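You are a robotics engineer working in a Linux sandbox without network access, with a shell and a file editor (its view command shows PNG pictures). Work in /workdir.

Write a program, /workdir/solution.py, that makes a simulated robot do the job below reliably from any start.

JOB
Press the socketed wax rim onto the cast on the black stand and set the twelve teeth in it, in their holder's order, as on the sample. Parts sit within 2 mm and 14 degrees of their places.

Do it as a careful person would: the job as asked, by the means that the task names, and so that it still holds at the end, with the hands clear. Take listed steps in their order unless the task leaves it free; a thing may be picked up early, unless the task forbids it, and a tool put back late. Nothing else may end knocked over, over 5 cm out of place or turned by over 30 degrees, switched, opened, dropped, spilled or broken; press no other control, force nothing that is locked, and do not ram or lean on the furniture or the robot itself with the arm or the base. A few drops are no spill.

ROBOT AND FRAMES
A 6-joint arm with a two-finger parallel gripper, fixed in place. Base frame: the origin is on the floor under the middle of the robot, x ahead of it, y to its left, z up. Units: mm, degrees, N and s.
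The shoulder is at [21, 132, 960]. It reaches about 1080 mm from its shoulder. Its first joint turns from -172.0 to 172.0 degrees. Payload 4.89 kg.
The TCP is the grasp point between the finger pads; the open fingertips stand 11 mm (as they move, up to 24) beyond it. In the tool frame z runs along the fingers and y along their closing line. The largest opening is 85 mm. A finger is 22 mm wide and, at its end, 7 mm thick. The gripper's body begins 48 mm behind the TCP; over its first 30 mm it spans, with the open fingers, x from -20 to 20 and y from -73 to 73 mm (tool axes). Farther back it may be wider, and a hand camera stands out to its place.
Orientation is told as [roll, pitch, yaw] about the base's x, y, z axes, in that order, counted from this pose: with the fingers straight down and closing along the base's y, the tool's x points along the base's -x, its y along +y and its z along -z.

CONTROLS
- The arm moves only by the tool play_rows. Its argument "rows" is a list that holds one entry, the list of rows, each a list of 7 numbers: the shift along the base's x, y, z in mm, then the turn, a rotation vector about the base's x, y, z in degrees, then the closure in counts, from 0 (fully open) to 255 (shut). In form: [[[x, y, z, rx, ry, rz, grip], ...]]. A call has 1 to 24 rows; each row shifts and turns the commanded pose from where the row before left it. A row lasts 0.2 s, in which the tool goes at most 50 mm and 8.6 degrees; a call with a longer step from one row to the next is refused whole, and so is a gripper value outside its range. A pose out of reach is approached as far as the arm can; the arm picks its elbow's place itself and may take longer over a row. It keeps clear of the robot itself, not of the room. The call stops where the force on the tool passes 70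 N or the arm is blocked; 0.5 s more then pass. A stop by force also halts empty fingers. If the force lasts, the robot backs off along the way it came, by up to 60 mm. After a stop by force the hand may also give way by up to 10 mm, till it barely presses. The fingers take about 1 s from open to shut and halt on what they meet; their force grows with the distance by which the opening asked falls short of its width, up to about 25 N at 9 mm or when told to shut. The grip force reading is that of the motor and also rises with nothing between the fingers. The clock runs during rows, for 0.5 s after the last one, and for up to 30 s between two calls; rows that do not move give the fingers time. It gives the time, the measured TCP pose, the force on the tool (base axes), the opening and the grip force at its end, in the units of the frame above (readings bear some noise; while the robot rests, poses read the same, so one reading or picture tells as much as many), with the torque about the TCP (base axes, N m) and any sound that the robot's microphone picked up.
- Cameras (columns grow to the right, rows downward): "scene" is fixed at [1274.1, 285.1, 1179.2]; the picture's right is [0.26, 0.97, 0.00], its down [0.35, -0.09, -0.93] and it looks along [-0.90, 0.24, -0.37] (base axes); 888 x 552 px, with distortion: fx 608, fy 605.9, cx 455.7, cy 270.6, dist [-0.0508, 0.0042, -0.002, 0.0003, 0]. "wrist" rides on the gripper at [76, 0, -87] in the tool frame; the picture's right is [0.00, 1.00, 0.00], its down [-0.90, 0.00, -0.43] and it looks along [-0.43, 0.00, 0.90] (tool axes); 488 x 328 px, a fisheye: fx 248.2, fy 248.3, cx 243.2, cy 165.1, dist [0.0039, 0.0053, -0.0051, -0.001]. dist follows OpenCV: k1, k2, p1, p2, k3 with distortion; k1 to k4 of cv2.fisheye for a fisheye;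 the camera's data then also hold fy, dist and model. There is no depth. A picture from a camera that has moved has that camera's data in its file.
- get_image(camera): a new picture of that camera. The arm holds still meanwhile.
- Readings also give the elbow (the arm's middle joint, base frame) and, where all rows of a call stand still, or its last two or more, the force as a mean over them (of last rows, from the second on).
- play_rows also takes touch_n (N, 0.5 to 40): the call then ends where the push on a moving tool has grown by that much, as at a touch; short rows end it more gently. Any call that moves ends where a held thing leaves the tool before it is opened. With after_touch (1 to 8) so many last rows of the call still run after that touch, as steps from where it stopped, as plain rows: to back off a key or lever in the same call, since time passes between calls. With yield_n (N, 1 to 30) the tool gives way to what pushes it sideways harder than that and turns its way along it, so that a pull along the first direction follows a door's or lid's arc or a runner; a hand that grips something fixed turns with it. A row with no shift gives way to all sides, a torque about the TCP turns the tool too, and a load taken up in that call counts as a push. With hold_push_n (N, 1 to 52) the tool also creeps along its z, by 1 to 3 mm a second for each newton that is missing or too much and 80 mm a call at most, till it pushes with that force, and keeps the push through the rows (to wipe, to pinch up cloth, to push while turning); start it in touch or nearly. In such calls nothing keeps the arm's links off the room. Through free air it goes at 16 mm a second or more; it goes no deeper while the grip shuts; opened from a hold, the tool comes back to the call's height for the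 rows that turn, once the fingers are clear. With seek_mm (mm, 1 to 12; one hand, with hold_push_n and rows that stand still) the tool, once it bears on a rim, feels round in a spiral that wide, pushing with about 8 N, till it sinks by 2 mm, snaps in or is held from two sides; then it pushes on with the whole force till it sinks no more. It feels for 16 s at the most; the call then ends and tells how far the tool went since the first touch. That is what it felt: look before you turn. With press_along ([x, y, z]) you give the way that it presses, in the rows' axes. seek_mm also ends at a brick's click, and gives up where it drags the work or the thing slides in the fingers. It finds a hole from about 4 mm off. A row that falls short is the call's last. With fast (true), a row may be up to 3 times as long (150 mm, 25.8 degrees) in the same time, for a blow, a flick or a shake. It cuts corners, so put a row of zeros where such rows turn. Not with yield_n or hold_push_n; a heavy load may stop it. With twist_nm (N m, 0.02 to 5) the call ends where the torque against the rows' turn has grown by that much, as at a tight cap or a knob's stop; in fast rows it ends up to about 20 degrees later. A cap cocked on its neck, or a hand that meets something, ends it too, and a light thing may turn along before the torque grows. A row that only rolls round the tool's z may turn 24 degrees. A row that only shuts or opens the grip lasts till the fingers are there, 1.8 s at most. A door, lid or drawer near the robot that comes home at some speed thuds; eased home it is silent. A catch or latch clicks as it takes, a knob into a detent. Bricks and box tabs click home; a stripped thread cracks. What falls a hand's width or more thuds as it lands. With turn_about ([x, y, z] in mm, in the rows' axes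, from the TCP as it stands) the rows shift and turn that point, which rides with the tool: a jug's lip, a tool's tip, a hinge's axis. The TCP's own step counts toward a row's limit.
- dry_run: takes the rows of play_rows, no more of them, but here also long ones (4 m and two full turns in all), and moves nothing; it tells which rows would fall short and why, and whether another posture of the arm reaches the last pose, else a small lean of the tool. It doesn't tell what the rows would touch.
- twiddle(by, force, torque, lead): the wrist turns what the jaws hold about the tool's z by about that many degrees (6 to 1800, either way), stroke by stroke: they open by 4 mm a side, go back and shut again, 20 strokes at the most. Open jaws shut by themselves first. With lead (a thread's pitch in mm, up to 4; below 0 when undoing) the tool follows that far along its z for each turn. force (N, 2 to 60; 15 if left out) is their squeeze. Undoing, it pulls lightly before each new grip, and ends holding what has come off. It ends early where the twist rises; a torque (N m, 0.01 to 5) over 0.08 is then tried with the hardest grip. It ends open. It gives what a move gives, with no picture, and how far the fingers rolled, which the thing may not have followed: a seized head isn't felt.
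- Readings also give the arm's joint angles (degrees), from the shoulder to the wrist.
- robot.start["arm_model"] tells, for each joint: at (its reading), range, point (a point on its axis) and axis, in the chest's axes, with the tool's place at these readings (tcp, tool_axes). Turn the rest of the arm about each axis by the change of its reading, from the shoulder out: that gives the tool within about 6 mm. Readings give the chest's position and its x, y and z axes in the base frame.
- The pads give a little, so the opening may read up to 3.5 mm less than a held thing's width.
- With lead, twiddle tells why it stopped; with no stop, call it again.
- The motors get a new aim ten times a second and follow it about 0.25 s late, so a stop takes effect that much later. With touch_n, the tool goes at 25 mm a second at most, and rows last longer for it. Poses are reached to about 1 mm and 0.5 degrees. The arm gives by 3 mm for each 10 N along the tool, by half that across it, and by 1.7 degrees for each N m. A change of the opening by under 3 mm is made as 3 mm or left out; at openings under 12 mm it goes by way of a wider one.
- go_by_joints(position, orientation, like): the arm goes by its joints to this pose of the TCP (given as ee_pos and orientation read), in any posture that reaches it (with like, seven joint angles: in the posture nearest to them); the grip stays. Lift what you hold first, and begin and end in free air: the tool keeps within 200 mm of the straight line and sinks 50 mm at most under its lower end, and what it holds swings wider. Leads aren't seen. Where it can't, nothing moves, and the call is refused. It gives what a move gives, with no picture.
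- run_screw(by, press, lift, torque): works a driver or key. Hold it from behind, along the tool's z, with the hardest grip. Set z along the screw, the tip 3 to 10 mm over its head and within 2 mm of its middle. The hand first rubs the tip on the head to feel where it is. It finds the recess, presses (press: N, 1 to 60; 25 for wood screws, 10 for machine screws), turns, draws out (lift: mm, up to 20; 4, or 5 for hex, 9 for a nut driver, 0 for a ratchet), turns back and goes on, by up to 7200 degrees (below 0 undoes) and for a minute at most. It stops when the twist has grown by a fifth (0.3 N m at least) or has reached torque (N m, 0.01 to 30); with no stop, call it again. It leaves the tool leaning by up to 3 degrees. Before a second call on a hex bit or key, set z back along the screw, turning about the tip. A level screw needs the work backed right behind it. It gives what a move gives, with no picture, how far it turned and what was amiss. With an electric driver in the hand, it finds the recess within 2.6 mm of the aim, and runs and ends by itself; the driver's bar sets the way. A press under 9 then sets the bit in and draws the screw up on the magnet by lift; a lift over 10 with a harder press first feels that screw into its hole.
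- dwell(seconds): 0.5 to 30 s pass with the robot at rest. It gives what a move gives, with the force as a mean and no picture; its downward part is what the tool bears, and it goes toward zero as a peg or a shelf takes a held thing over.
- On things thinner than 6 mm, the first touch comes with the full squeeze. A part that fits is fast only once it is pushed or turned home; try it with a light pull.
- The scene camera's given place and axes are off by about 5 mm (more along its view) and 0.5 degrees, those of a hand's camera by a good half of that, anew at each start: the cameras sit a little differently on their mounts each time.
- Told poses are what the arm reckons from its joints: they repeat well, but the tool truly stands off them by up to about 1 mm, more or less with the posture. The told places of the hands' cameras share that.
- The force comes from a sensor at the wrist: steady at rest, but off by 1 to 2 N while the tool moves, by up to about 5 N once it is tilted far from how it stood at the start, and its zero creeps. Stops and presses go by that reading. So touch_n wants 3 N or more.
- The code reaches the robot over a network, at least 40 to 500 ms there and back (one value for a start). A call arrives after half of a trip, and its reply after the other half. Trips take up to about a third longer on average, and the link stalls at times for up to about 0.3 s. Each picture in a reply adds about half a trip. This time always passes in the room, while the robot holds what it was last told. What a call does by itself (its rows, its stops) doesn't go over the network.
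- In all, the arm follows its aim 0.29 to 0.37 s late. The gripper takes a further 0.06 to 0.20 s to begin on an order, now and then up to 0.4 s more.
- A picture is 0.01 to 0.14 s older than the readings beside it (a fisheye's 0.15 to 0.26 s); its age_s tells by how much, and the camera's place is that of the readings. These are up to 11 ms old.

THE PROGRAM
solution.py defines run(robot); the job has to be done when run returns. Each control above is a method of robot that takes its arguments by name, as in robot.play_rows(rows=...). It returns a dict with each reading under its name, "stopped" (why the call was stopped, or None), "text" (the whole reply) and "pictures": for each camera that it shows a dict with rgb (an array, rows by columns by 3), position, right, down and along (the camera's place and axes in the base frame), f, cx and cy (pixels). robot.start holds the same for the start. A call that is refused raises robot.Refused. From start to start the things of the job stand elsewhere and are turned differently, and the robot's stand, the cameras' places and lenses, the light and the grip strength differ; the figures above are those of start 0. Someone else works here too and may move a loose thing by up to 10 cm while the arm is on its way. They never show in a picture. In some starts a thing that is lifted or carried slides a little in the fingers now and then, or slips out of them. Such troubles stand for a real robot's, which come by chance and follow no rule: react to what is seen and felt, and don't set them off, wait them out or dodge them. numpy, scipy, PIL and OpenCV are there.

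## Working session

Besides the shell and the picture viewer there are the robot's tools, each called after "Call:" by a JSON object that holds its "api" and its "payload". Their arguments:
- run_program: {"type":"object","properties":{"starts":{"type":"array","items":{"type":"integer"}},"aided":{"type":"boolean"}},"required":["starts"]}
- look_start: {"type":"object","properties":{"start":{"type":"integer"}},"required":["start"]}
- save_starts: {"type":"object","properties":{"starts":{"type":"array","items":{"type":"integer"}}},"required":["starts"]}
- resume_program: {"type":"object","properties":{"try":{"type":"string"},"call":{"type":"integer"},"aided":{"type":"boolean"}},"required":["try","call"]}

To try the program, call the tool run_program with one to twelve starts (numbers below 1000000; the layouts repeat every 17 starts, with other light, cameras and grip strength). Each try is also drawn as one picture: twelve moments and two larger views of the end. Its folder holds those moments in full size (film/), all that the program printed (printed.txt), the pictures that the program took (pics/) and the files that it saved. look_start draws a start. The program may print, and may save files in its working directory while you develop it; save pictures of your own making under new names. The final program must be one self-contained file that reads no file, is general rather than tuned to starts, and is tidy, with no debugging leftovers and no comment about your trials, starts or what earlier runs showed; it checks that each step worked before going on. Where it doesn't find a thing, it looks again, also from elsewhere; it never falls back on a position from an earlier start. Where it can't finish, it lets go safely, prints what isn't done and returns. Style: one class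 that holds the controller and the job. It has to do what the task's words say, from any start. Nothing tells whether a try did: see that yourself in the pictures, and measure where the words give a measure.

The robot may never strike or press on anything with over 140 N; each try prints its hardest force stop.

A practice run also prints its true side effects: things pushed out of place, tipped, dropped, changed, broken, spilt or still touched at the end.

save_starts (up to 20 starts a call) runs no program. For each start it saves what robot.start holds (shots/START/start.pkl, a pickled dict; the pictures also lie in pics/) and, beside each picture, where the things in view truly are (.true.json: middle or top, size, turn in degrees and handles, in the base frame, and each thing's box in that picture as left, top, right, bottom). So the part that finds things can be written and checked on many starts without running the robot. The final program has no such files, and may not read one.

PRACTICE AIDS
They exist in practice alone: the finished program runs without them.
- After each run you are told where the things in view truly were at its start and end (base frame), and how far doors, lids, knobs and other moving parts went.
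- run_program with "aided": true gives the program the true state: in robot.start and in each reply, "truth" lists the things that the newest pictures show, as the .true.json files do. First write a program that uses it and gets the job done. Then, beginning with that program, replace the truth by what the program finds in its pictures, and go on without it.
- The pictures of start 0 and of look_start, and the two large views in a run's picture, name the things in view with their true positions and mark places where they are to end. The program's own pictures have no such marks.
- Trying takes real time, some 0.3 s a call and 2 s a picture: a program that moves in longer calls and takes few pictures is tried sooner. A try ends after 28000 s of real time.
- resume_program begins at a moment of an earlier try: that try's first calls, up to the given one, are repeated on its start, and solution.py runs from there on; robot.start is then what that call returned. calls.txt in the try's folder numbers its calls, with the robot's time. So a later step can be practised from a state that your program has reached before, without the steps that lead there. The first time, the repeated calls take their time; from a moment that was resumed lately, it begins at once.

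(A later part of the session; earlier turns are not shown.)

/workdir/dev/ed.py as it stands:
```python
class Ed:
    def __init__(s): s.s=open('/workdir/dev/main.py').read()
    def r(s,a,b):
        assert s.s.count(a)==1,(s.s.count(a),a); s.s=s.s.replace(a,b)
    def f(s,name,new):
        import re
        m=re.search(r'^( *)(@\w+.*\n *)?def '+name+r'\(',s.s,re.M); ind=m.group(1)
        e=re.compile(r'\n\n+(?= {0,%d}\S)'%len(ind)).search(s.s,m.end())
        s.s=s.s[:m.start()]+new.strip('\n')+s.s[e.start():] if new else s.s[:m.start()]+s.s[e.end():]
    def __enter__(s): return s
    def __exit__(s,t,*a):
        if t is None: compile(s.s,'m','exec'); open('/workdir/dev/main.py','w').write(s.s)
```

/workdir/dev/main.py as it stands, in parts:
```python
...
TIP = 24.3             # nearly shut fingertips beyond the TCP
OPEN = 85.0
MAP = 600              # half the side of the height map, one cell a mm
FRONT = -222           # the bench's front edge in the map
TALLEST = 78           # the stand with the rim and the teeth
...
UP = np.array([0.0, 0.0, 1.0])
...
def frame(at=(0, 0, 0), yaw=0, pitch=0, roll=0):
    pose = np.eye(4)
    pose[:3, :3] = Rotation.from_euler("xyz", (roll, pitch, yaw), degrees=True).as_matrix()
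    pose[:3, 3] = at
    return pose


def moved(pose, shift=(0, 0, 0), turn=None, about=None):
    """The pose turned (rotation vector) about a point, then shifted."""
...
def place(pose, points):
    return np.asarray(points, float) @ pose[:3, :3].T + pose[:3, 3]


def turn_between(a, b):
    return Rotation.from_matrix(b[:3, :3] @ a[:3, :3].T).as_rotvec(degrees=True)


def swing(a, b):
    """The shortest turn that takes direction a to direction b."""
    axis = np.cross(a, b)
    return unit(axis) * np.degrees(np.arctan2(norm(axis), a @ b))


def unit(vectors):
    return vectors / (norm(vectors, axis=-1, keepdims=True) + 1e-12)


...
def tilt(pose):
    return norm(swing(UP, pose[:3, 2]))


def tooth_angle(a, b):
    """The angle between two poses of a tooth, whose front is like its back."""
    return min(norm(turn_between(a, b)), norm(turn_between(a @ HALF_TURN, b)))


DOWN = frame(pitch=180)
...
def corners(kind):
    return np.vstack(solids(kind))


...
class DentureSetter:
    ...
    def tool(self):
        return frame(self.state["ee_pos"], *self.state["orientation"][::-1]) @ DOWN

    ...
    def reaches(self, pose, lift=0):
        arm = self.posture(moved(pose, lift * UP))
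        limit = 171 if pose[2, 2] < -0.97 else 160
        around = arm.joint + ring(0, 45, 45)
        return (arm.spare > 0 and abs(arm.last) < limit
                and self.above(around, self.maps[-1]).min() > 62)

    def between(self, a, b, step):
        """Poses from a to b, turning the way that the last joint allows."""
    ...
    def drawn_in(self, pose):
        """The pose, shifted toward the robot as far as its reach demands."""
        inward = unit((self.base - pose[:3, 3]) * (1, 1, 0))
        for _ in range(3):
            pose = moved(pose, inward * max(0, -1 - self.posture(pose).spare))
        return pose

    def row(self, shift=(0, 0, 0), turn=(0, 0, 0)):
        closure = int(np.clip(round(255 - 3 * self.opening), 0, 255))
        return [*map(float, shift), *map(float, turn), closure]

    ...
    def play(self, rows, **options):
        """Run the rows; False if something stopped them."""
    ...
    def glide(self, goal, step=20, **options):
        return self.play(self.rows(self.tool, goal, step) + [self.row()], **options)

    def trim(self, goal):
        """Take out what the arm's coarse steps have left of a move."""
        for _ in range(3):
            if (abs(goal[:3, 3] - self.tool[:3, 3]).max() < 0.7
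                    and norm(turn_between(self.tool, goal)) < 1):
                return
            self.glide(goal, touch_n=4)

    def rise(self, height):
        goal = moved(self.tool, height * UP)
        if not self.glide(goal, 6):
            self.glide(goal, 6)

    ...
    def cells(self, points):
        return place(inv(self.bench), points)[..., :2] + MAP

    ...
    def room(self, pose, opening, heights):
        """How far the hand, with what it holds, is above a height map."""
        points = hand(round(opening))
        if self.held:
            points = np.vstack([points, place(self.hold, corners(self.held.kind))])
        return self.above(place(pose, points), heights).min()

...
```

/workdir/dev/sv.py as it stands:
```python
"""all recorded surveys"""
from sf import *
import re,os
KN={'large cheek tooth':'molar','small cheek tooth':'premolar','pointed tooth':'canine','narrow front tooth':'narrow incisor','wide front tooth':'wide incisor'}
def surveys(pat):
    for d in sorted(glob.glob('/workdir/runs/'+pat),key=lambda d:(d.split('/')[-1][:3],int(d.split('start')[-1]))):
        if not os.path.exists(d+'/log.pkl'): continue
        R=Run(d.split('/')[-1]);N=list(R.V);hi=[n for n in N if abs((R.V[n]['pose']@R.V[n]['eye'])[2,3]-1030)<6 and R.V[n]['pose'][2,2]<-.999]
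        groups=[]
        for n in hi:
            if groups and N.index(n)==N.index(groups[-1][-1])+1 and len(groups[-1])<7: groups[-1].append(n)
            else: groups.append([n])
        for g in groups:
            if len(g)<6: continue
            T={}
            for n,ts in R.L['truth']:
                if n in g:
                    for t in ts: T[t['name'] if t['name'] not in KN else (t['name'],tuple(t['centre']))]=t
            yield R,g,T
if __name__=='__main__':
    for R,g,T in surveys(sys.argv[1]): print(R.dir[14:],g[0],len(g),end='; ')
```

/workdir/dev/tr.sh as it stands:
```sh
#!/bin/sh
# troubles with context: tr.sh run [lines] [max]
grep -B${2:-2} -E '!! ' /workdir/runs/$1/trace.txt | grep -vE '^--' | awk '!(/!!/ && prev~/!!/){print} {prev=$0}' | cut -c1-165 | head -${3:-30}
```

```bash
cd /workdir/dev; ./tr.sh 021_start0 9 60; echo ------; ./tr.sh 021_start4 9 80
```

```text
 288  choose 4
 288   -> <plan <narrow incisor [717.2  535.78 788.26] yaw 17.6 tilt 0.5> cost 0.0 goal [ 11.22 -17.93  -4.8 ] yaw -131.6 tilt 0.0>
 288  take <narrow incisor [717.2  535.78 788.26] yaw 17.6 tilt 0.5> <grasp [725.12 538.24 817.76] yaw 17.6 tilt 0.0 op 12.8 cost 0.0>
 290   confirm <narrow incisor [717.2  535.78 788.26] yaw 17.6 tilt 0.5> (3,3,0.02,0.05,0.05,0.50)
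 291    fit#53 <narrow incisor [717.18 535.52 788.26] yaw 17.6 tilt 0.5> (v291) misfit 0.24 d [-0.02 -0.26 -0.  ] [-0. -0. -0.] 
 293   feel_down 1.64
 294    -> False
 295     ~   [725.7, 538.1, 817.9] F [-0.3, -1.0, -0.1] w 5.5 22.6
 296     ~ stopped in row 5: the held thing left the tool; the commande  [725.8, 538.0, 837.9] F [0.1, -1.2, -0.5] w 1.2 0.0
 296   !! the narrow incisor slipped out of the fingers
 375    fit#67 <wide incisor [562.83 558.75 783.83] yaw -145.4 tilt 95.3> (v375) misfit 0.18 d [0.69 0.   0.  ] [ 0.   0.  -0.1] 
 377   feel_down 5.76
 378      ~ stopped in row 5: the force on the tool changed by as much a  [547.5, 580.8, 801.6] F [1.2, 0.0, 0.1] w 16.1 0.2
 378    -> True
 379     ~   [547.5, 580.8, 801.6] F [1.2, -0.1, -0.6] w 8.4 18.7
 381   fit#68 <wide incisor [562.98 558.54 803.94] yaw -145.7 tilt 95.1> (v381) misfit 0.47 d [-0.01 -0.35  0.15] [-0.1  0.1 -0.3] 
 381   fit#69 <wide incisor [563.21 558.3  804.34] yaw -146.0 tilt 96.2> (v381) misfit 0.47 d [ 0.22 -0.59  0.56] [-0.9 -0.6 -0.4] 
 381  set_down [621.91 628.23 787.82] yaw 74.8 tilt 0.0
 384     ~ stopped in row 4: the held thing left the tool; the commande  [603.0, 635.7, 828.7] F [0.1, -0.8, 0.1] w 4.0 0.1
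 384   !! the wide incisor slipped out of the fingers
 509    fit#87 <wide incisor [567.62 565.92 782.91] yaw -155.1 tilt 83.0> (v509) misfit 0.13 d [ 1.08 -0.03  0.  ] [-0.  -0.   0.2] 
 513   feel_down 5.76
 514      ~ stopped in row 5: the force on the tool changed by as much a  [545.4, 567.8, 801.6] F [1.4, -1.5, 1.2] w 13.2 0.0
 514    -> True
 515     ~   [545.4, 567.8, 801.6] F [1.2, -1.4, 0.8] w 6.5 23.5
 517   fit#88 <wide incisor [567.9  566.37 802.62] yaw -156.2 tilt 83.0> (v517) misfit 0.52 d [-0.14  0.4  -0.09] [ 0.3 -0.1  0.7] 
 517   fit#89 <wide incisor [567.85 566.38 802.28] yaw -150.4 tilt 84.3> (v517) misfit 0.45 d [-0.19  0.41 -0.43] [ 0.  -1.3  0.5] 
 517  set_down [622.28 628.65 787.82] yaw 44.7 tilt 0.0
 518     ~ stopped in row 17: the held thing left the tool; the command ['heard: thud'] [584.5, 597.5, 897.8] F [0.4, -1.7, 0.5] w 2.4 0.0
 518   !! the wide incisor slipped out of the fingers
 545  take <wide incisor [476.84 719.31 784.82] yaw 115.9 tilt 101.1> <grasp [486.2  724.44 804.42] yaw 28.7 tilt 0.0 op 15.6 cost 2.8>
 547   confirm <wide incisor [476.84 719.31 784.82] yaw 115.9 tilt 101.1> (3,3,0.02,0.05,0.05,0.50)
 548    fit#91 <wide incisor [476.7  718.76 784.82] yaw 115.8 tilt 101.1> (v548) misfit 0.07 d [-0.14 -0.55  0.  ] [-0. -0. -0.] 
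 551   feel_down 6.18
 552      ~ stopped in row 6: the force on the tool changed by as much a  [486.0, 724.2, 804.5] F [-0.2, -0.8, 0.2] w 16.1 0.0
 552    -> True
 553     ~   [485.9, 724.2, 804.6] F [-0.3, -1.1, -0.2] w 8.4 18.8
 554  set_down [562.15 558.68 784.82] yaw -154.1 tilt 101.1
 555     ~ stopped in row 16: the held thing left the tool; the command  [557.4, 567.8, 894.5] F [-0.3, -0.9, -0.6] w 7.6 0.7
 556   !! the wide incisor slipped out of the fingers
------
  36    fit#1 <rim [410.3  646.03 795.53] yaw -48.9 tilt 0.1> (v32,v34,v36) misfit 0.17 d [-0.12  0.24  0.43] [-0.1 -0.  -0.1] 
  36   take <rim [410.3  646.03 795.53] yaw -48.9 tilt 0.1> <grasp [432.18 634.82 814.86] yaw 29.3 tilt 0.1 op 20.0 cost 0.0>
  37    confirm <rim [410.3  646.03 795.53] yaw -48.9 tilt 0.1> (3,3,0.02,0.05,0.05,4)
  38     fit#2 <rim [410.15 645.62 795.52] yaw -48.8 tilt 0.1> (v38) misfit 0.10 d [-0.16 -0.41 -0.01] [-0.   0.   0.1] 
  40    feel_down 2.04
  41     -> False
  42      ~   [432.4, 634.5, 815.3] F [0.0, -0.2, -0.1] w 12.0 20.5
  44    fit#3 <rim [409.54 645.   814.98] yaw -47.6 tilt 0.3> (v44) misfit 0.09 d [-0.37 -0.61 -0.25] [-0.2  0.   1.2] 
  45     ~ stopped in row 9: the held thing left the tool; the commande  [577.7, 574.5, 904.6] F [-0.3, -0.1, -0.9] w 8.3 0.0
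  45   !! the rim slipped out of the fingers
 455  take <narrow incisor [644.27 554.14 783.94] yaw -22.3 tilt 99.2> <grasp [643.18 549.25 804.42] yaw -123.3 tilt 0.0 op 14.3 cost 6.0>
 458   confirm <narrow incisor [644.27 554.14 783.94] yaw -22.3 tilt 99.2> (3,3,0.02,0.05,0.05,0.50)
 459    fit#84 <narrow incisor [644.56 553.91 783.94] yaw -22.2 tilt 99.2> (v459) misfit 0.11 d [ 0.3  -0.23 -0.  ] [ 0.  -0.   0.1] 
 461   feel_down 5.38
 462      ~ stopped in row 6: the force on the tool changed by as much a  [643.2, 549.5, 804.0] F [1.1, 1.3, 0.6] w 14.4 0.0
 462    -> True
 463     ~   [643.2, 549.6, 804.1] F [0.9, 1.3, -0.1] w 6.4 35.4
 464  set_down [511.09 672.02 783.95] yaw -82.3 tilt 99.2
 466     ~ stopped in row 13: the held thing left the tool; the command  [522.6, 657.2, 894.6] F [0.4, 0.3, -0.9] w 2.9 0.0
 466   !! the narrow incisor slipped out of the fingers
 493  take <narrow incisor [457.37 621.21 784.33] yaw 93.7 tilt 103.8> <grasp [464.35 621.49 804.32] yaw -87.7 tilt 0.0 op 21.5 cost 5.4>
 495   confirm <narrow incisor [457.37 621.21 784.33] yaw 93.7 tilt 103.8> (3,3,0.02,0.05,0.05,0.50)
 496    fit#86 <narrow incisor [457.68 621.37 784.33] yaw 93.8 tilt 103.8> (v496) misfit 0.12 d [0.31 0.17 0.  ] [-0.   0.   0.1] 
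 498   feel_down 5.48
 499      ~ stopped in row 6: the force on the tool changed by as much a  [464.5, 622.3, 804.0] F [0.3, 0.5, -0.1] w 21.1 0.3
 499    -> True
 500     ~   [464.9, 622.4, 806.8] F [1.7, -0.1, 5.4] w 10.4 9.9
 500   let_go
 501      ~   [465.3, 622.4, 808.2] F [0.2, 0.8, -0.7] w 14.7 0.1
 502   !! the narrow incisor was not gripped as planned
 542  choose 7
 542   -> <plan <narrow incisor [459.08 622.13 784.22] yaw 88.4 tilt 103.3> cost 45.5 goal [509.74 666.76 784.55] yaw -121.6 tilt 103.3>
 542  take <narrow incisor [459.08 622.13 784.22] yaw 88.4 tilt 103.3> <grasp [466.07 621.73 804.32] yaw -93.3 tilt 0.0 op 21.5 cost 5.5>
 545   confirm <narrow incisor [459.08 622.13 784.22] yaw 88.4 tilt 103.3> (3,3,0.02,0.05,0.05,0.50)
 546    fit#88 <narrow incisor [459.26 622.03 784.22] yaw 88.4 tilt 103.3> (v546) misfit 0.10 d [ 0.18 -0.1   0.  ] [ 0.  -0.  -0.1] 
 548   feel_down 6.18
 549      ~ stopped in row 6: the force on the tool changed by as much a  [466.3, 621.1, 803.9] F [0.5, 1.0, 0.0] w 21.6 0.0
 549    -> True
 550     ~ stopped in row 1: the held thing left the tool; the commande  [466.3, 621.9, 805.8] F [0.2, 0.9, -0.5] w 13.1 0.0
 551   !! the narrow incisor slipped out of the fingers
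 578  take <narrow incisor [461.6  625.5  784.46] yaw 69.7 tilt 103.9> <grasp [468.07 622.87 804.32] yaw -112.1 tilt 0.0 op 21.5 cost 5.2>
 581   confirm <narrow incisor [461.6  625.5  784.46] yaw 69.7 tilt 103.9> (3,3,0.02,0.05,0.05,0.50)
 582    fit#90 <narrow incisor [461.98 625.45 784.46] yaw 69.9 tilt 103.9> (v582) misfit 0.14 d [ 0.38 -0.05 -0.  ] [0.  0.  0.2] 
 584   feel_down 5.98
 585      ~ stopped in row 4: the force on the tool changed by as much a  [468.3, 622.7, 804.0] F [0.4, 0.5, 0.3] w 21.1 0.0
 585    -> True
 586     ~   [468.0, 623.6, 807.0] F [-1.3, 1.1, 6.4] w 10.4 10.0
 586   let_go
 587      ~   [468.3, 623.1, 808.4] F [0.5, 1.0, -1.3] w 14.7 0.1
 588   !! the narrow incisor was not gripped as planned
 616  take <narrow incisor [463.04 626.35 784.3 ] yaw 64.4 tilt 103.9> <grasp [469.24 623.15 804.32] yaw -117.3 tilt 0.0 op 21.5 cost 5.4>
 619   confirm <narrow incisor [463.04 626.35 784.3 ] yaw 64.4 tilt 103.9> (3,3,0.02,0.05,0.05,0.50)
 620    fit#92 <narrow incisor [462.92 626.37 784.3 ] yaw 64.3 tilt 103.9> (v620) misfit 0.09 d [-0.11  0.02 -0.  ] [-0.  -0.  -0.1] 
 622   feel_down 6.08
 623      ~ stopped in row 7: the force on the tool changed by as much a  [469.1, 623.6, 804.0] F [0.6, 0.8, -0.2] w 21.6 0.0
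 623    -> True
 624     ~   [469.4, 623.8, 806.8] F [0.4, -0.1, 5.9] w 10.4 10.6
 624   let_go
 625      ~   [470.2, 623.5, 807.7] F [0.5, 0.6, -1.0] w 14.4 0.0
 626   !! the narrow incisor was not gripped as planned
```

```bash
cd /workdir/dev && cat gr.py; python gr.py '021*' . 1; cat hv.py
```

```text
"""grips: kind, geometry, reading, outcome"""
from sv import *
for d in sorted(glob.glob('/workdir/runs/'+sys.argv[1])):
    L=open(d+'/trace.txt').read().splitlines();S={s[0]:s for s in pickle.load(open(d+'/log.pkl','rb'))['snaps'] if s[1][0]=='take'}
    for i,l in enumerate(L):
        if not re.match(r' *\d+ +take <',l): continue
        n=int(l.split()[0]);_,t,g=S[n][1]
        if not re.search(sys.argv[2],t.kind): continue
        j=next((k for k in range(i+1,len(L)) if re.search(r' (take <|take_stock|set_tooth|choose)',L[k])),len(L));B=L[i:j]
        w=[re.search(r'~ +\[(.*?)\] F .* w ([\d.]+) ([\d.]+)',b) for b in B];w=[m for m in w if m and float(m[3])>5]
        err=[b.split('!! ')[1] for b in B if '!!' in b];en=[b.split()[0] for b in B if '!!' in b]
        if len(sys.argv)>3 and not err: continue
        q=inv(t.pose)@g.pose;tip=place(q,(0,0,TIP));off=-(tip@q[:3,0])
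        dz=float(w[0][1].split(',')[2])-g.pose[2,3] if w else 0
        print(d[14:].replace('_start','/'),n,t.kind[:6],f"tilt{tilt(t.pose):.0f} cl{abs(q[:3,1]).round(1)} sl{tilt(g.pose@DOWN):.0f}",f"tip{tip[2]+dz:.1f} off{off:.0f}" if tilt(t.pose)<45 else f"dz{dz:.1f}",'w',w and w[0][2],w and w[0][3],'tries',sum('line_up' in b for b in B),(err[0].split(t.kind)[-1][:24],en[0]) if err else '')
021/0 288 narrow tilt0 cl[0. 1. 0.] sl0 tip5.3 off8 w 5.5 22.6 tries 0 (' slipped out of the fing', '296')
021/0 372 wide i tilt95 cl[1.  0.1 0. ] sl62 dz0.4 w 8.4 18.7 tries 0 (' slipped out of the fing', '384')
021/0 505 wide i tilt83 cl[0.1 1.  0. ] sl62 dz0.4 w 6.5 23.5 tries 0 (' slipped out of the fing', '518')
021/0 545 wide i tilt101 cl[1.  0.3 0. ] sl0 dz0.2 w 8.4 18.8 tries 0 (' slipped out of the fing', '556')
021/1 542 premol tilt0 cl[0. 1. 0.] sl0 tip5.2 off8 w [] [] tries 0 (' is not where it was', '545')
021/10 604 premol tilt82 cl[0.5 0.2 0.9] sl0 dz0.0 w [] [] tries 0 (' was not gripped as plan', '615')
021/4 36 rim tilt0 cl[1.  0.2 0. ] sl0 tip-4.6 off14 w 12.0 20.5 tries 0 (' slipped out of the fing', '45')
021/4 455 narrow tilt99 cl[1.  0.1 0.2] sl0 dz-0.3 w 6.4 35.4 tries 0 (' slipped out of the fing', '466')
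021/4 493 narrow tilt104 cl[0.  0.2 1. ] sl0 dz2.5 w 10.4 9.9 tries 0 (' was not gripped as plan', '502')
021/4 542 narrow tilt103 cl[0.  0.2 1. ] sl0 dz0.0 w [] [] tries 0 (' slipped out of the fing', '551')
021/4 578 narrow tilt104 cl[0.  0.2 1. ] sl0 dz2.7 w 10.4 10.0 tries 0 (' was not gripped as plan', '588')
021/4 616 narrow tilt104 cl[0.  0.2 1. ] sl0 dz2.5 w 10.4 10.6 tries 0 (' was not gripped as plan', '626')
"""crops round the fingertips: hv.py run n..."""
from sf import *
R=Run(sys.argv[1]);ims=[]
for n in sys.argv[2:]:
    if 'start' in n: R=Run(n);continue
    n=min(R.V,key=lambda k:abs(k-int(n)));v=R.view(n);c=R.D.project(v,place(v.pose,(8,0,24)));k=3.6
    M=np.array([[k,0,144-k*c[0]],[0,k,144-k*c[1]]]);im=cv2.warpAffine(R.rgb(n)[:,:,::-1].copy(),M,(288,288),flags=cv2.INTER_CUBIC);cv2.putText(im,f'v{n}',(2,12),0,.45,(0,255,255));ims.append(im)
sheet(ims)
```

```bash
cd /workdir/dev && python gr.py '01[5-9]*' rim | cut -c1-130; python gr.py '021*' rim; python gr.py '019*' 'incis|molar|canine' | grep -v 'tilt[0-9] .*tries 1 $' | cut -c1-130 | head -70;  python gr.py '021*' 'incis|molar|canine' | grep -v 'tilt[0-9] .*tries 1 $'
```

```text
021/0 35 rim tilt0 cl[1.  0.2 0. ] sl0 tip-5.0 off14 w 12.0 9.6 tries 0 
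021/1 35 rim tilt0 cl[1.  0.2 0. ] sl0 tip-4.6 off-14 w 12.2 11.4 tries 0 
021/10 36 rim tilt0 cl[1.  0.2 0. ] sl0 tip-4.8 off14 w 12.1 14.0 tries 0 
021/4 36 rim tilt0 cl[1.  0.2 0. ] sl0 tip-4.6 off14 w 12.0 20.5 tries 0 (' slipped out of the fing', '45')
021/4 76 rim tilt0 cl[0.9 0.3 0. ] sl0 tip-4.8 off5 w 12.8 20.5 tries 0 
019/0 373 narrow tilt0 cl[0. 1. 0.] sl0 tip7.0 off8 w 4.8 21.5 tries 0 (' slipped out of the fing', '382')
019/0 411 narrow tilt0 cl[0. 1. 0.] sl0 tip8.3 off8 w 4.0 21.0 tries 0 (' was not gripped as plan', '420')
019/0 449 narrow tilt0 cl[0. 1. 0.] sl0 tip8.3 off8 w 4.0 20.9 tries 0 (' was not gripped as plan', '458')
019/0 501 narrow tilt0 cl[0. 1. 0.] sl0 tip8.1 off8 w 4.0 21.3 tries 0 (' was not gripped as plan', '510')
019/0 539 narrow tilt0 cl[0. 1. 0.] sl0 tip8.0 off8 w 4.3 21.1 tries 0 (' was not gripped as plan', '548')
019/0 577 wide i tilt95 cl[1.  0.1 0. ] sl0 dz-0.3 w 8.4 17.8 tries 0 
019/0 597 wide i tilt95 cl[1.  0.1 0. ] sl62 dz-0.3 w 8.4 18.1 tries 0 (' slipped out of the fing', '609')
019/0 639 wide i tilt96 cl[1.  0.1 0. ] sl0 dz-0.3 w 8.4 20.8 tries 0 
019/0 662 wide i tilt95 cl[1.  0.1 0. ] sl62 dz0.1 w 8.4 18.6 tries 0 
019/0 706 wide i tilt96 cl[0.  0.1 1. ] sl0 dz0.2 w 16.1 16.7 tries 0 
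019/0 726 wide i tilt96 cl[1.  0.1 0. ] sl62 dz-0.1 w 8.4 19.6 tries 0 
019/0 748 wide i tilt0 cl[0. 1. 0.] sl0 tip6.5 off8 w 5.5 22.7 tries 0 (' slipped out of the fing', '757')
019/0 786 wide i tilt0 cl[0. 1. 0.] sl0 tip5.1 off-8 w 6.0 23.7 tries 1 ('the rim is not where it ', '801')
019/0 925 narrow tilt0 cl[0. 1. 0.] sl0 tip8.6 off8 w 4.0 21.0 tries 0 (' was not gripped as plan', '934')
019/0 963 narrow tilt0 cl[0. 1. 0.] sl0 tip8.0 off8 w 4.0 21.4 tries 0 (' was not gripped as plan', '972')
019/0 1001 narrow tilt0 cl[0. 1. 0.] sl0 tip8.3 off8 w 4.0 21.5 tries 0 (' was not gripped as plan', '1010')
019/0 1053 narrow tilt0 cl[0. 1. 0.] sl0 tip8.4 off8 w 4.0 21.4 tries 0 (' was not gripped as plan', '1063')
019/0 1092 narrow tilt0 cl[0. 1. 0.] sl0 tip8.0 off8 w 4.0 21.5 tries 0 (' was not gripped as plan', '1104')
019/0 1215 molar tilt0 cl[1. 0. 0.] sl20 tip9.3 off13 w 10.3 18.4 tries 0 
019/4 332 narrow tilt0 cl[0. 1. 0.] sl0 tip6.9 off8 w 4.5 32.9 tries 8 (' did not go into its soc', '426')
019/4 526 narrow tilt83 cl[0. 1. 0.] sl56 dz-0.4 w 5.1 34.3 tries 0 
019/4 548 narrow tilt0 cl[0. 1. 0.] sl0 tip6.9 off8 w 4.5 33.3 tries 8 (' did not go into its soc', '628')
019/4 718 narrow tilt84 cl[0.1 1.  0. ] sl0 dz-0.5 w 5.6 34.7 tries 0 
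019/4 740 narrow tilt83 cl[0.1 1.  0. ] sl62 dz-0.3 w 4.8 34.2 tries 0 (' slipped out of the fing', '749')
019/4 779 narrow tilt84 cl[0.1 1.  0. ] sl56 dz-0.2 w 1.6 29.9 tries 0 (' was not gripped as plan', '789')
019/4 819 narrow tilt83 cl[0.1 1.  0. ] sl56 dz-0.4 w 4.8 33.9 tries 0 
019/4 842 narrow tilt0 cl[0. 1. 0.] sl0 tip6.1 off8 w 5.1 34.2 tries 8 (' did not go into its soc', '929')
019/4 1031 narrow tilt100 cl[1.  0.3 0. ] sl0 dz-0.5 w 6.4 36.3 tries 0 
019/4 1051 narrow tilt101 cl[1.  0.2 0. ] sl62 dz0.0 w 6.1 35.5 tries 0 (' slipped out of the fing', '1063')
019/4 1140 narrow tilt104 cl[1.  0.1 0. ] sl0 dz-0.4 w 6.4 35.4 tries 0 
019/4 1163 narrow tilt104 cl[1.  0.1 0. ] sl62 dz0.0 w [] [] tries 0 (' was not gripped as plan', '1174')
019/4 1202 narrow tilt103 cl[1.  0.2 0. ] sl62 dz-0.4 w 6.4 36.2 tries 0 (' slipped out of the fing', '1214')
019/4 1241 narrow tilt101 cl[1.  0.1 0. ] sl0 dz-0.3 w 6.4 19.3 tries 0 
019/4 1264 narrow tilt100 cl[1.  0.3 0. ] sl62 dz-0.1 w 6.1 35.6 tries 0 (' slipped out of the fing', '1278')
019/4 1429 narrow tilt84 cl[0. 0. 1.] sl21 dz-1.0 w 14.4 36.9 tries 0 
019/4 1534 narrow tilt84 cl[0.1 1.  0. ] sl62 dz-0.1 w 5.1 34.3 tries 0 
019/4 1692 premol tilt81 cl[0. 1. 0.] sl0 dz-0.5 w 9.1 25.9 tries 0 
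019/4 1829 premol tilt81 cl[0.1 1.  0. ] sl56 dz-0.4 w 8.8 26.6 tries 0 (' slipped out of the fing', '1841')
019/4 1971 premol tilt80 cl[0. 1. 0.] sl0 dz-0.5 w 9.1 27.2 tries 0 
019/4 1992 premol tilt81 cl[0.1 1.  0. ] sl56 dz0.0 w [] [] tries 0 (' was not gripped as plan', '2002')
019/4 2216 premol tilt80 cl[0. 1. 0.] sl56 dz-0.1 w 8.8 26.6 tries 0 (' slipped out of the fing', '2226')
019/4 2355 premol tilt81 cl[0. 1. 0.] sl0 dz-0.4 w 9.1 25.7 tries 0 (' slipped out of the fing', '2365')
019/4 2569 premol tilt80 cl[0. 1. 0.] sl56 dz-0.4 w 8.0 27.5 tries 0 (' could not be put down', '2582')
019/4 2788 premol tilt82 cl[0.1 0.  1. ] sl0 dz-0.4 w 13.6 17.4 tries 0 
019/4 2920 premol tilt80 cl[0. 1. 0.] sl56 dz0.0 w [] [] tries 0 (' was not gripped as plan', '2930')
019/4 3036 premol tilt80 cl[0. 1. 0.] sl56 dz0.0 w [] [] tries 0 (' was not gripped as plan', '3047')
019/4 3207 premol tilt81 cl[0. 1. 0.] sl56 dz-0.4 w 8.8 23.6 tries 0 
019/4 3254 molar tilt79 cl[0. 1. 0.] sl0 dz-0.1 w 10.9 19.5 tries 0 
019/4 3276 molar tilt79 cl[0. 1. 0.] sl56 dz0.1 w 10.4 23.2 tries 0 
019/6 198 molar tilt0 cl[0. 1. 0.] sl0 tip6.2 off8 w [] [] tries 0 (' is not where it was', '201')
019/6 286 premol tilt0 cl[0. 1. 0.] sl0 tip6.5 off8 w 9.2 19.2 tries 2 
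019/6 353 narrow tilt0 cl[0. 1. 0.] sl0 tip6.4 off-8 w 5.3 22.4 tries 1 ('the rim is not where it ', '365')
019/6 576 narrow tilt95 cl[1.  0.1 0. ] sl56 dz-0.5 w 6.4 23.7 tries 0 
019/6 699 molar tilt0 cl[0. 1. 0.] sl20 tip9.7 off13 w 10.8 19.9 tries 0 
021/0 179 molar tilt0 cl[0. 1. 0.] sl0 tip4.6 off8 w 10.8 18.6 tries 2 
021/0 288 narrow tilt0 cl[0. 1. 0.] sl0 tip5.3 off8 w 5.5 22.6 tries 0 (' slipped out of the fing', '296')
021/0 350 wide i tilt95 cl[1.  0.1 0. ] sl0 dz0.1 w 8.4 20.6 tries 0 
021/0 372 wide i tilt95 cl[1.  0.1 0. ] sl62 dz0.4 w 8.4 18.7 tries 0 (' slipped out of the fing', '384')
021/0 413 wide i tilt95 cl[0.  0.1 1. ] sl0 dz0.4 w 16.1 16.2 tries 0 
021/0 436 wide i tilt95 cl[1.  0.1 0. ] sl62 dz0.3 w 8.4 17.9 tries 0 
021/0 484 wide i tilt83 cl[0.1 0.  1. ] sl0 dz0.4 w 16.1 16.5 tries 0 
021/0 505 wide i tilt83 cl[0.1 1.  0. ] sl62 dz0.4 w 6.5 23.5 tries 0 (' slipped out of the fing', '518')
021/0 545 wide i tilt101 cl[1.  0.3 0. ] sl0 dz0.2 w 8.4 18.8 tries 0 (' slipped out of the fing', '556')
021/0 585 wide i tilt95 cl[1.  0.1 0. ] sl0 dz0.3 w 8.4 21.5 tries 0 
021/0 607 wide i tilt96 cl[1.  0.1 0. ] sl62 dz0.2 w 8.4 18.9 tries 0 
021/0 651 narrow tilt102 cl[0.8 0.2 0.6] sl0 dz-0.0 w 6.5 23.7 tries 0 
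021/0 673 narrow tilt100 cl[1.  0.2 0. ] sl0 dz0.4 w 6.5 23.2 tries 0 
021/0 696 narrow tilt100 cl[1.  0.2 0. ] sl62 dz0.4 w 6.5 23.7 tries 0 
021/0 745 canine tilt0 cl[1. 0. 0.] sl0 tip5.2 off5 w 7.6 19.0 tries 0 
021/0 846 molar tilt1 cl[1. 0. 0.] sl20 tip9.0 off13 w 10.3 19.0 tries 0 
021/0 867 molar tilt0 cl[0. 1. 0.] sl0 tip5.5 off8 w 10.8 18.0 tries 2 
021/1 253 premol tilt0 cl[0. 1. 0.] sl0 tip4.7 off8 w 9.3 19.3 tries 2 
021/1 372 wide i tilt95 cl[0.9 0.1 0.3] sl0 dz-0.5 w 8.3 20.4 tries 0 
021/1 395 wide i tilt95 cl[1.  0.1 0. ] sl62 dz-0.1 w 8.3 20.4 tries 0 
021/1 445 narrow tilt101 cl[1.  0.2 0. ] sl0 dz-0.2 w 6.4 26.8 tries 0 
021/1 468 narrow tilt101 cl[1.  0.3 0. ] sl62 dz-0.5 w 6.4 26.6 tries 0 
021/1 542 premol tilt0 cl[0. 1. 0.] sl0 tip5.2 off8 w [] [] tries 0 (' is not where it was', '545')
021/1 603 premol tilt81 cl[0. 1. 0.] sl44 dz-0.5 w 9.3 17.9 tries 0 
021/10 257 premol tilt0 cl[0. 1. 0.] sl0 tip5.9 off-8 w 9.3 24.1 tries 2 
021/10 308 narrow tilt0 cl[0. 1. 0.] sl0 tip5.0 off8 w 5.6 33.5 tries 2 
021/10 365 wide i tilt95 cl[1.  0.1 0. ] sl0 dz-0.4 w 8.4 27.8 tries 0 
021/10 389 wide i tilt95 cl[1.  0.1 0. ] sl62 dz-0.0 w 8.4 28.4 tries 0 
021/10 435 narrow tilt96 cl[0.  0.1 1. ] sl0 dz-0.3 w 14.3 21.0 tries 0 
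021/10 459 narrow tilt95 cl[1.  0.1 0. ] sl62 dz-0.4 w 6.5 34.6 tries 0 
021/10 505 canine tilt79 cl[0.  1.  0.2] sl0 dz-0.2 w 7.8 30.7 tries 0 
021/10 528 canine tilt78 cl[0.1 1.  0. ] sl62 dz-0.7 w 7.8 29.4 tries 0 
021/10 604 premol tilt82 cl[0.5 0.2 0.9] sl0 dz0.0 w [] [] tries 0 (' was not gripped as plan', '615')
021/10 644 premol tilt82 cl[1.  0.2 0.2] sl0 dz-0.2 w 6.8 32.2 tries 0 
021/10 667 premol tilt82 cl[1.  0.2 0. ] sl62 dz-0.2 w 6.8 30.9 tries 0 
021/4 455 narrow tilt99 cl[1.  0.1 0.2] sl0 dz-0.3 w 6.4 35.4 tries 0 (' slipped out of the fing', '466')
021/4 493 narrow tilt104 cl[0.  0.2 1. ] sl0 dz2.5 w 10.4 9.9 tries 0 (' was not gripped as plan', '502')
021/4 542 narrow tilt103 cl[0.  0.2 1. ] sl0 dz0.0 w [] [] tries 0 (' slipped out of the fing', '551')
021/4 578 narrow tilt104 cl[0.  0.2 1. ] sl0 dz2.7 w 10.4 10.0 tries 0 (' was not gripped as plan', '588')
021/4 616 narrow tilt104 cl[0.  0.2 1. ] sl0 dz2.5 w 10.4 10.6 tries 0 (' was not gripped as plan', '626')Traceback (most recent call last):
  File "/workdir/dev/gr.py", line 4, in <module>
    L=open(d+'/trace.txt').read().splitlines();S={s[0]:s for s in pickle.load(open(d+'/log.pkl','rb'))['snaps'] if s[1][0]=='take'}
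                                                                  ~~~~~~~~~~~~~~~~~~~~~~~~~~~~~~~~~~~~^^^^^^^^^
KeyError: 'snaps'
```

```bash
cd /workdir/dev && ./tr.sh 021_start10 9 20; grep -A32 ' 615 .*!! ' ../runs/021_start10/trace.txt | grep -E 'inspect|->' | head -5| cut -c1-170; for n in 1163 1992 2920 3036 2569; do grep -A10 -E "^ *$n +take <" ../runs/019_start4/trace.txt | grep -E 'take|~|fit' | cut -c1-170; done
```

```text
 604  take <premolar [596.32 558.79 784.17] yaw -168.8 tilt 82.4> <grasp [587.74 559.28 805.19] yaw 40.0 tilt 0.0 op 20.7 cost 13.2>
 606   confirm <premolar [596.32 558.79 784.17] yaw -168.8 tilt 82.4> (3,3,0.02,0.05,0.05,0.50)
 607    fit#127 <premolar [595.95 558.74 784.17] yaw -168.8 tilt 82.4> (v607) misfit 0.11 d [-0.37 -0.05  0.  ] [-0.  0.  0.] 
 611   feel_down 6.61
 612      ~ stopped in row 7: the force on the tool changed by as much a  [587.2, 559.3, 804.7] F [-1.9, -0.8, 0.9] w 21.1 0.0
 612    -> True
 613     ~   [587.1, 559.3, 804.9] F [-1.9, -1.1, 0.0] w 6.8 1.9
 613   let_go
 614      ~   [587.2, 559.3, 805.0] F [-1.7, -0.8, 0.3] w 10.5 0.1
 615   !! the premolar was not gripped as planned
 635   inspect <None [596.34 565.55 776.95] yaw 0.0 tilt 0.0>
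 644     -> (<premolar [589.98 561.36 783.91] yaw 126.3 tilt 82.0 m=0.17>,<canine [589.73 561.4  783.71] yaw 124.5 tilt 80.3 m=0.40>)
 644   -> <plan <premolar [589.98 561.36 783.91] yaw 126.3 tilt 82.0> cost 46.6 goal [507.37 574.83 784.13] yaw -143.7 tilt 82.0>
 650    -> True
 655    -> True
1163  take <narrow incisor [504.73 662.63 784.65] yaw -99.0 tilt 103.6> <grasp [477.92 667.67 801.46] yaw 169.4 tilt 62.0 op 13.7 cost 4.3>
1167    fit#433 <narrow incisor [504.52 662.93 784.65] yaw -99.1 tilt 103.6> (v1167) misfit 0.06 d [-0.21  0.3  -0.  ] [ 0.   0.  -0.1] 
1171      ~ stopped in row 6: the force on the tool changed by as much a  [477.0, 668.0, 800.9] F [-1.2, -0.2, -1.5] w 13.6 0.0
1172     ~   [477.0, 668.0, 800.9] F [-1.4, -0.5, -2.0] w 1.3 0.0
1173      ~   [477.0, 668.0, 801.0] F [-1.8, 0.1, -1.5] w 4.8 0.1
1992  take <premolar [521.5  608.79 782.05] yaw 133.6 tilt 80.7> <grasp [511.04 631.65 803.05] yaw 114.6 tilt 56.0 op 16.3 cost 1.4>
1996    fit#488 <premolar [521.47 608.99 782.05] yaw 133.6 tilt 80.7> (v1996) misfit 0.16 d [-0.03  0.21  0.  ] [ 0.  0. -0.] 
1999      ~ stopped in row 6: the force on the tool changed by as much a  [510.7, 632.0, 802.7] F [-0.6, -1.1, -0.3] w 16.8 0.1
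2000     ~   [510.8, 632.0, 802.6] F [-0.8, -0.9, -1.0] w 5.1 0.1
2001      ~   [510.8, 632.0, 802.7] F [-1.0, -0.8, -0.7] w 8.8 0.0
2920  take <premolar [524.95 616.49 782.03] yaw -170.6 tilt 80.1> <grasp [500.03 613.3  803.05] yaw -172.7 tilt 56.0 op 16.3 cost 1.3>
2922     ~   [500.9, 612.6, 914.9] F [-1.8, 0.8, -2.8] w 16.8 0.2
2924    fit#501 <premolar [524.91 616.45 782.03] yaw -170.5 tilt 80.1> (v2924) misfit 0.09 d [-0.04 -0.04  0.  ] [ 0.  -0.   0.1] 
2927      ~ stopped in row 5: the force on the tool changed by as much a  [500.0, 612.9, 802.6] F [-1.4, 0.5, -1.9] w 16.8 0.0
2928     ~   [500.0, 612.9, 802.6] F [-1.1, 0.2, -2.9] w 5.1 0.1
2929      ~   [500.0, 612.9, 802.6] F [-1.2, 0.1, -2.4] w 8.8 0.0
3036  take <premolar [529.5  615.46 782.18] yaw -178.5 tilt 80.4> <grasp [504.38 614.57 803.05] yaw -178.0 tilt 56.0 op 16.3 cost 1.2>
3038     ~   [504.3, 614.5, 915.3] F [-1.5, 0.3, -2.8] w 16.8 0.1
3040    fit#503 <premolar [529.43 615.58 782.18] yaw -178.5 tilt 80.4> (v3040) misfit 0.07 d [-0.07  0.12 -0.  ] [ 0. -0.  0.] 
3044      ~ stopped in row 5: the force on the tool changed by as much a  [504.0, 614.4, 802.7] F [-1.4, -0.1, -1.9] w 16.8 0.0
3045     ~   [503.9, 614.4, 802.7] F [-1.6, 0.2, -2.4] w 5.6 0.0
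3046      ~   [503.9, 614.4, 802.7] F [-1.8, 0.1, -2.3] w 9.1 0.0
2569  take <premolar [523.07 742.16 782.04] yaw -72.6 tilt 80.4> <grasp [534.34 719.69 803.05] yaw -63.4 tilt 56.0 op 16.3 cost 1.4>
2573    fit#496 <premolar [522.99 741.79 782.04] yaw -72.5 tilt 80.4> (v2573) misfit 0.13 d [-0.08 -0.37  0.  ] [0.  0.  0.1] 
2576      ~ stopped in row 6: the force on the tool changed by as much a  [534.0, 719.6, 802.3] F [1.9, 1.1, -0.4] w 16.3 0.1
2577     ~   [534.1, 719.4, 802.6] F [1.9, 1.2, -1.2] w 8.0 27.5
2579   fit#497 <premolar [523.24 742.64 802.29] yaw -77.9 tilt 83.8> (v2579) misfit 0.51 d [0.49 0.52 0.45] [ 3.1  1.5 -0.6] 
2579   fit#498 <premolar [523.27 742.4  801.85] yaw -72.3 tilt 80.4> (v2579) misfit 0.53 d [0.52 0.28 0.02] [ 0.  -0.  -0.1] 
```

```bash
cd /workdir/dev && cp main.py main_c4.bak && python - <<'E'
from ed import Ed
with Ed() as e:
    e.f('rows','''
    def rows(self, poses):
        poses = poses[:1] + [self.drawn_in(pose) for pose in poses[1:]]
        return [self.row(q[:3, 3] - p[:3, 3], turn_between(p, q))
                for p, q in zip(poses, poses[1:])] + [self.row()]
''')
    e.r("""        return [moved(frame(a[:3, 3] + t * shift, yaws[0] + t * spin) @ DOWN,
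                      turn=leans[0] + t * lean) for t in np.arange(1, count + 1) / count]""",
"""        return [moved(frame(a[:3, 3] + t * shift, yaws[0] + t * spin) @ DOWN,
                      turn=leans[0] + t * lean) for t in np.linspace(0, 1, count + 1)]""")
    e.r("return self.play(self.rows(self.tool, goal, step) + [self.row()], **options)","return self.play(self.rows(self.between(self.tool, goal, step)), **options)")
    e.f('travel','''
    def route(self, goal, opening):
        """Level poses from over the tool to over the goal.

        The empty hand keeps over anything that may have been moved. What is
        held goes round tall things if it can, so that it has not far to fall.
        """
        line = self.between(self.tool, goal, 12)
        way = (goal[:3, 3] - self.tool[:3, 3]) * (1, 1, 0)
        far = norm(way) > 60
        heights = np.maximum(cv2.dilate(self.maps[-1], np.ones((15, 15))),
                             TALLEST if far and not self.held else 5)
        bow = np.outer(np.sin(np.linspace(0, np.pi, len(line))), np.cross(unit(way), UP))
        options = []
        for bulge in (0, 40, -40, 80, -80, 120, -120) if far and self.held else (0,):
            poses = [moved(pose, bulge * aside) for pose, aside in zip(line, bow)]
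            if not bulge or all(self.reaches(pose) and self.cells(pose[:3, 3])[1] > MAP + FRONT + 45
                                for pose in poses):
                level = 12 + max(pose[2, 3] - self.room(pose, width, heights)
                                 for pose in poses for width in {self.opening, opening})
                options.append((level + abs(bulge) / 4, level, poses))
        _, level, poses = min(options, key=lambda option: option[0])
        return [self.drawn_in(moved(pose, max(0, level - pose[2, 3]) * UP))
                for pose in (poses if self.held else self.between(self.tool, goal, 40))]

    def travel(self, goal, opening=OPEN):
        """Go up, over everything on the way, and gently down to the goal."""
        goal = self.drawn_in(goal)
        opening = self.opening if self.held else opening
        for _ in range(3):
            poses = self.route(goal, opening)
            rows = self.rows(self.between(self.tool, poses[0], 12 if self.held else 25))
            self.opening = opening
            self.play(rows + self.rows(poses))
            if norm(self.state["ft_force"]) > 15:
                break
            end = poses[-1]
            if norm(end[:3, 3] - self.tool[:3, 3]) < 10 and norm(turn_between(self.tool, end)) < 3:
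                if end[2, 3] > goal[2, 3] + 1:
                    self.glide(goal, touch_n=5)
                if norm(goal[:3, 3] - self.tool[:3, 3]) < 3:
                    return
                break
        raise RuntimeError("the arm did not get to its goal")
''')
E
grep -n "self.rows\|between(" main.py | grep -v turn_between
```

```text
368:    def between(self, a, b, step):
414:        return self.play(self.rows(self.between(self.tool, goal, step)), **options)
445:        line = self.between(self.tool, goal, 12)
461:                for pose in (poses if self.held else self.between(self.tool, goal, 40))]
469:            rows = self.rows(self.between(self.tool, poses[0], 12 if self.held else 25))
471:            self.play(rows + self.rows(poses))
```

```bash
cd /workdir/dev && python - <<'E'
from ed import Ed
with Ed() as e:
    e.f('route','''
    def route(self, goal, opening):
        """Level poses from over the tool to over the goal.

        The empty hand keeps over anything that may have been moved. What is
        held goes round tall things if it can, so that it has not far to fall.
        """
        way = (goal[:3, 3] - self.tool[:3, 3]) * (1, 1, 0)
        length, aside = norm(way) + 1, np.cross(unit(way), UP)
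        heights = np.maximum(cv2.dilate(self.maps[-1], np.ones((15, 15))),
                             5 if self.held else TALLEST if length > 60 else 15)
        options = []
        for bulge in (0, 40, -40, 80, -80, 120, -120) if self.held and length > 60 else (0,):
            line = self.between(self.tool, goal, 12 * length / (length + 2 * abs(bulge)))
            poses = [moved(pose, bulge * np.sin(phase) * aside)
                     for pose, phase in zip(line, np.linspace(0, np.pi, len(line)))]
            if not bulge or all(self.reaches(pose) and self.cells(pose[:3, 3])[1] > MAP + FRONT + 45
                                for pose in poses):
                level = 12 + max(pose[2, 3] - self.room(pose, width, heights)
                                 for pose in poses for width in {self.opening, opening})
                options.append((level + abs(bulge) / 4, level, poses))
        _, level, poses = min(options, key=lambda option: option[0])
        return [self.drawn_in(moved(pose, max(0, level - pose[2, 3]) * UP))
                for pose in (poses if self.held else self.between(self.tool, goal, 40))]
''')
    e.f('widest','''
def outermost(points, direction):
    """Where a flat pad that comes from a direction meets a set of points."""
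    return np.average(points, axis=0, weights=np.exp((points - points.mean(0)) @ direction / 0.1))
''')
    e.f('grasp','''
    def grasp(self, tooth, bearing, offset, slant=0, lean=0):
        """A grip on a tooth's widest part, closing along a bearing, if there is room.

        The offset is the tooth's place along the pads' end; the slant turns
        the tool about the closing line and the lean tips it toward the robot.
        """
        standing = tilt(tooth.pose) < 45
        closing = frame(yaw=bearing)[:3, 0]
        points = place(tooth.pose, corners(tooth.kind))
        widths = [np.ptp(points @ frame(yaw=bearing + skew)[:3, 0]) for skew in range(-36, 37, 12)]
        touches = np.array([outermost(points, closing), outermost(points, -closing)])
        contact = touches.mean(0)
        contact -= 1.2 * np.cross(closing, np.cross(tooth.pose[:3, 2], closing))
        if standing:
            depth, shallowest = contact[2] - tooth.pose[2, 3] - 5.2, abs(slant) / 20
        else:
            depth, shallowest = 4.5, 1.3 + np.ptp(touches[:, 2]) / 2
        pose = frame(contact - depth * UP, bearing - 90, slant) @ DOWN @ frame((-offset, 0, -TIP))
        if standing and tilt(tooth.pose) > 3:
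            pose = moved(pose, turn=swing(UP, tooth.pose[:3, 2]), about=contact)
        pose = moved(pose, turn=lean * unit(np.cross(contact - self.base, UP)), about=contact)
        if not self.reaches(pose, 22):
            return None
        doubt = sum(3 * np.exp(-tooth_angle(inv(tooth.pose) @ pose, relative) / 20)
                    for kind, relative in self.failed_grips if kind == tooth.kind)
        options = []
        for (risk, heights), gap in product(zip((3, 1, 0), self.maps), (7, 4)):
            lift = max(0, 0.3 - self.room(pose, widths[3] + gap, heights))
            if depth - lift >= shallowest:
                options.append(SimpleNamespace(
                    pose=moved(pose, lift * UP), opening=widths[3] + gap,
                    widths=(min(widths), widths[3]), low=not standing and lift > 0, square=True,
                    cost=risk + (gap < 7) + 1.5 * lift + lean / 2 + doubt))
        return min(options, key=lambda option: option.cost, default=None)
''')
    e.r("""        self.loose = []
        self.seated = {}
""","""        self.loose = []
        self.seated = {}
        self.failed_grips = []
""")
    e.r("""        goal = thing.pose @ relative
        self.trim(moved(goal, 14 * UP))
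""","""        goal = thing.pose @ relative
        self.failed_grips.append((thing.kind, relative))
        self.trim(moved(goal, 14 * UP))
""")
    e.r("""        self.rise(20)
        if grasp.square:""","""        self.rise(20)
        self.failed_grips.pop()
        if grasp.square:""")
    e.r("""                    cost = grasp.cost + abs(slant - 48) / 20 - 2 * min(near - 1.5, 0) - min(wide - 3, 0) / 2
""","""                    cost = (grasp.cost + abs(slant - 48) / 20 - 2 * min(near - 1.5, 0)
                            - min(wide - 3, 0) / 2 + norm(goal[:3, 3] - tooth.pose[:3, 3]) / 300)
""")
    e.r("setting.grasp.cost < 2:","setting.grasp.risk < 2:")
    e.r("""                    cost=risk + (gap < 7) + 1.5 * lift + lean / 2 + doubt))""","""                    risk=risk, cost=risk + (gap < 7) + 1.5 * lift + lean / 2 + doubt))""")
E
time python t9.py
```

```text
0 5:move2.6(sl0/0 at[-125 -103] room0.0 5s) 5:raise4.0(sl62/33 at[-130  -21] room5.5 0s) 5:set0.1 6:move5.3(sl0/0 at[-123 -105] room0.2 2s) 6:raise4.1(sl62/34 at[-130  -21] room5.4 0s) 6:set0.1 7:move0.0(sl0/0 at[-130 -110] room5.1 0s) 11:move9.1(sl20/20 at[-110 -160] room5.2 0s)
1 4:set1.0 6:move4.5(sl0/0 at[-103 -116] room0.4 2s) 6:raise3.8(sl62/33 at[-128  -19] room7.0 0s) 6:set2.6 7:move4.5(sl0/0 at[ -96 -113] room0.2 2s) 7:raise5.9(sl62/39 at[-128  -19] room3.3 0s) 7:set0.1 11:set0.1
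2 7:move5.2(sl0/0 at[-233  -87] room0.2 3s) 7:raise5.5(sl62/32 at[  1 -21] room2.9 0s) 7:set0.1 8:move7.1(sl20/20 at[-230 -160] room5.2 0s)
3 6:set1.0 7:move3.2(sl0/0 at[-173 -166] room0.3 2s) 7:raise6.1(sl62/39 at[-126  -25] room3.2 0s) 7:set0.1 10:set1.0
4 0:set2.5 1:set2.5 7:move4.8(sl0/0 at[-185  -64] room0.4 2s) 7:raise5.8(sl62/38 at[-121  -16] room3.6 0s) 7:set0.1 9:set4.3 10:move11.4(sl0/0 at[-135  -95] room0.2 2s) 10:raise3.1(sl62/18 at[-100  -16] room4.3 0s) 10:set0.1
7 2:set2.5 6:raise4.9(sl62/33 at[-124  -20] room5.4 0s) 6:set0.1 7:move3.7(sl0/0 at[ -83 -106] room0.6 3s) 7:raise5.3(sl62/34 at[-82 -20] room2.6 0s) 7:set2.6 8:set0.2 9:set4.1 10:set4.2 11:set2.5
8 1:set2.5 2:set2.5 3:set2.5 7:raise5.0(sl62/34 at[-123  -10] room4.1 0s) 7:set0.1 11:!!no loose molar was found []
9 7:move5.2(sl0/0 at[-133 -153] room0.3 2s) 7:raise4.8(sl62/27 at[-124  -24] room3.0 0s) 10:set4.0
11 6:move4.7(sl0/0 at[-170 -150] room8.1 0s) 7:move3.6(sl0/0 at[-172  -80] room0.5 2s) 7:raise5.1(sl62/33 at[-122  -18] room4.2 0s) 7:set0.1 8:move0.0(sl0/0 at[-170 -150] room5.1 0s) 9:move0.0(sl0/0 at[-170 -150] room5.1 1s) 10:move2.6(sl0/0 at[-170 -150] room5.1 0s) 11:set4.0
12 1:set2.5 2:set2.5 7:move3.3(sl0/0 at[-134 -104] room0.2 2s) 7:raise5.8(sl62/38 at[-126  -21] room3.3 0s) 7:set0.1 10:set4.3
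13 6:set1.0 7:move5.9(sl0/0 at[-162 -129] room0.4 2s) 7:raise5.3(sl62/34 at[-127  -22] room4.1 0s) 7:set0.1 10:set2.0
14 5:set0.1 6:move4.6(sl0/0 at[-164  -84] room0.4 2s) 6:raise4.0(sl62/33 at[-125  -17] room5.6 0s) 6:set0.1 7:move3.7(sl0/0 at[-164  -85] room0.5 3s) 7:raise5.8(sl62/38 at[-125  -17] room3.2 0s) 7:set2.6 8:set1.0
15 6:move2.3(sl0/0 at[-190 -160] room5.1 0s) 7:move3.4(sl0/0 at[-185 -154] room0.5 2s) 7:raise5.3(sl62/34 at[-130  -28] room4.1 0s) 7:set0.1
16 2:set2.5 3:set2.5 7:move3.1(sl0/0 at[-163  -86] room0.3 2s) 7:raise5.1(sl62/34 at[-132  -21] room4.1 0s) 7:set0.1 8:move10.2(sl0/0 at[-163  -84] room0.6 2s) 8:raise3.0(sl62/23 at[-132  -21] room3.7 0s) 8:set0.1
real	1m9.949s
user	1m10.020s
sys	0m1.903s
```

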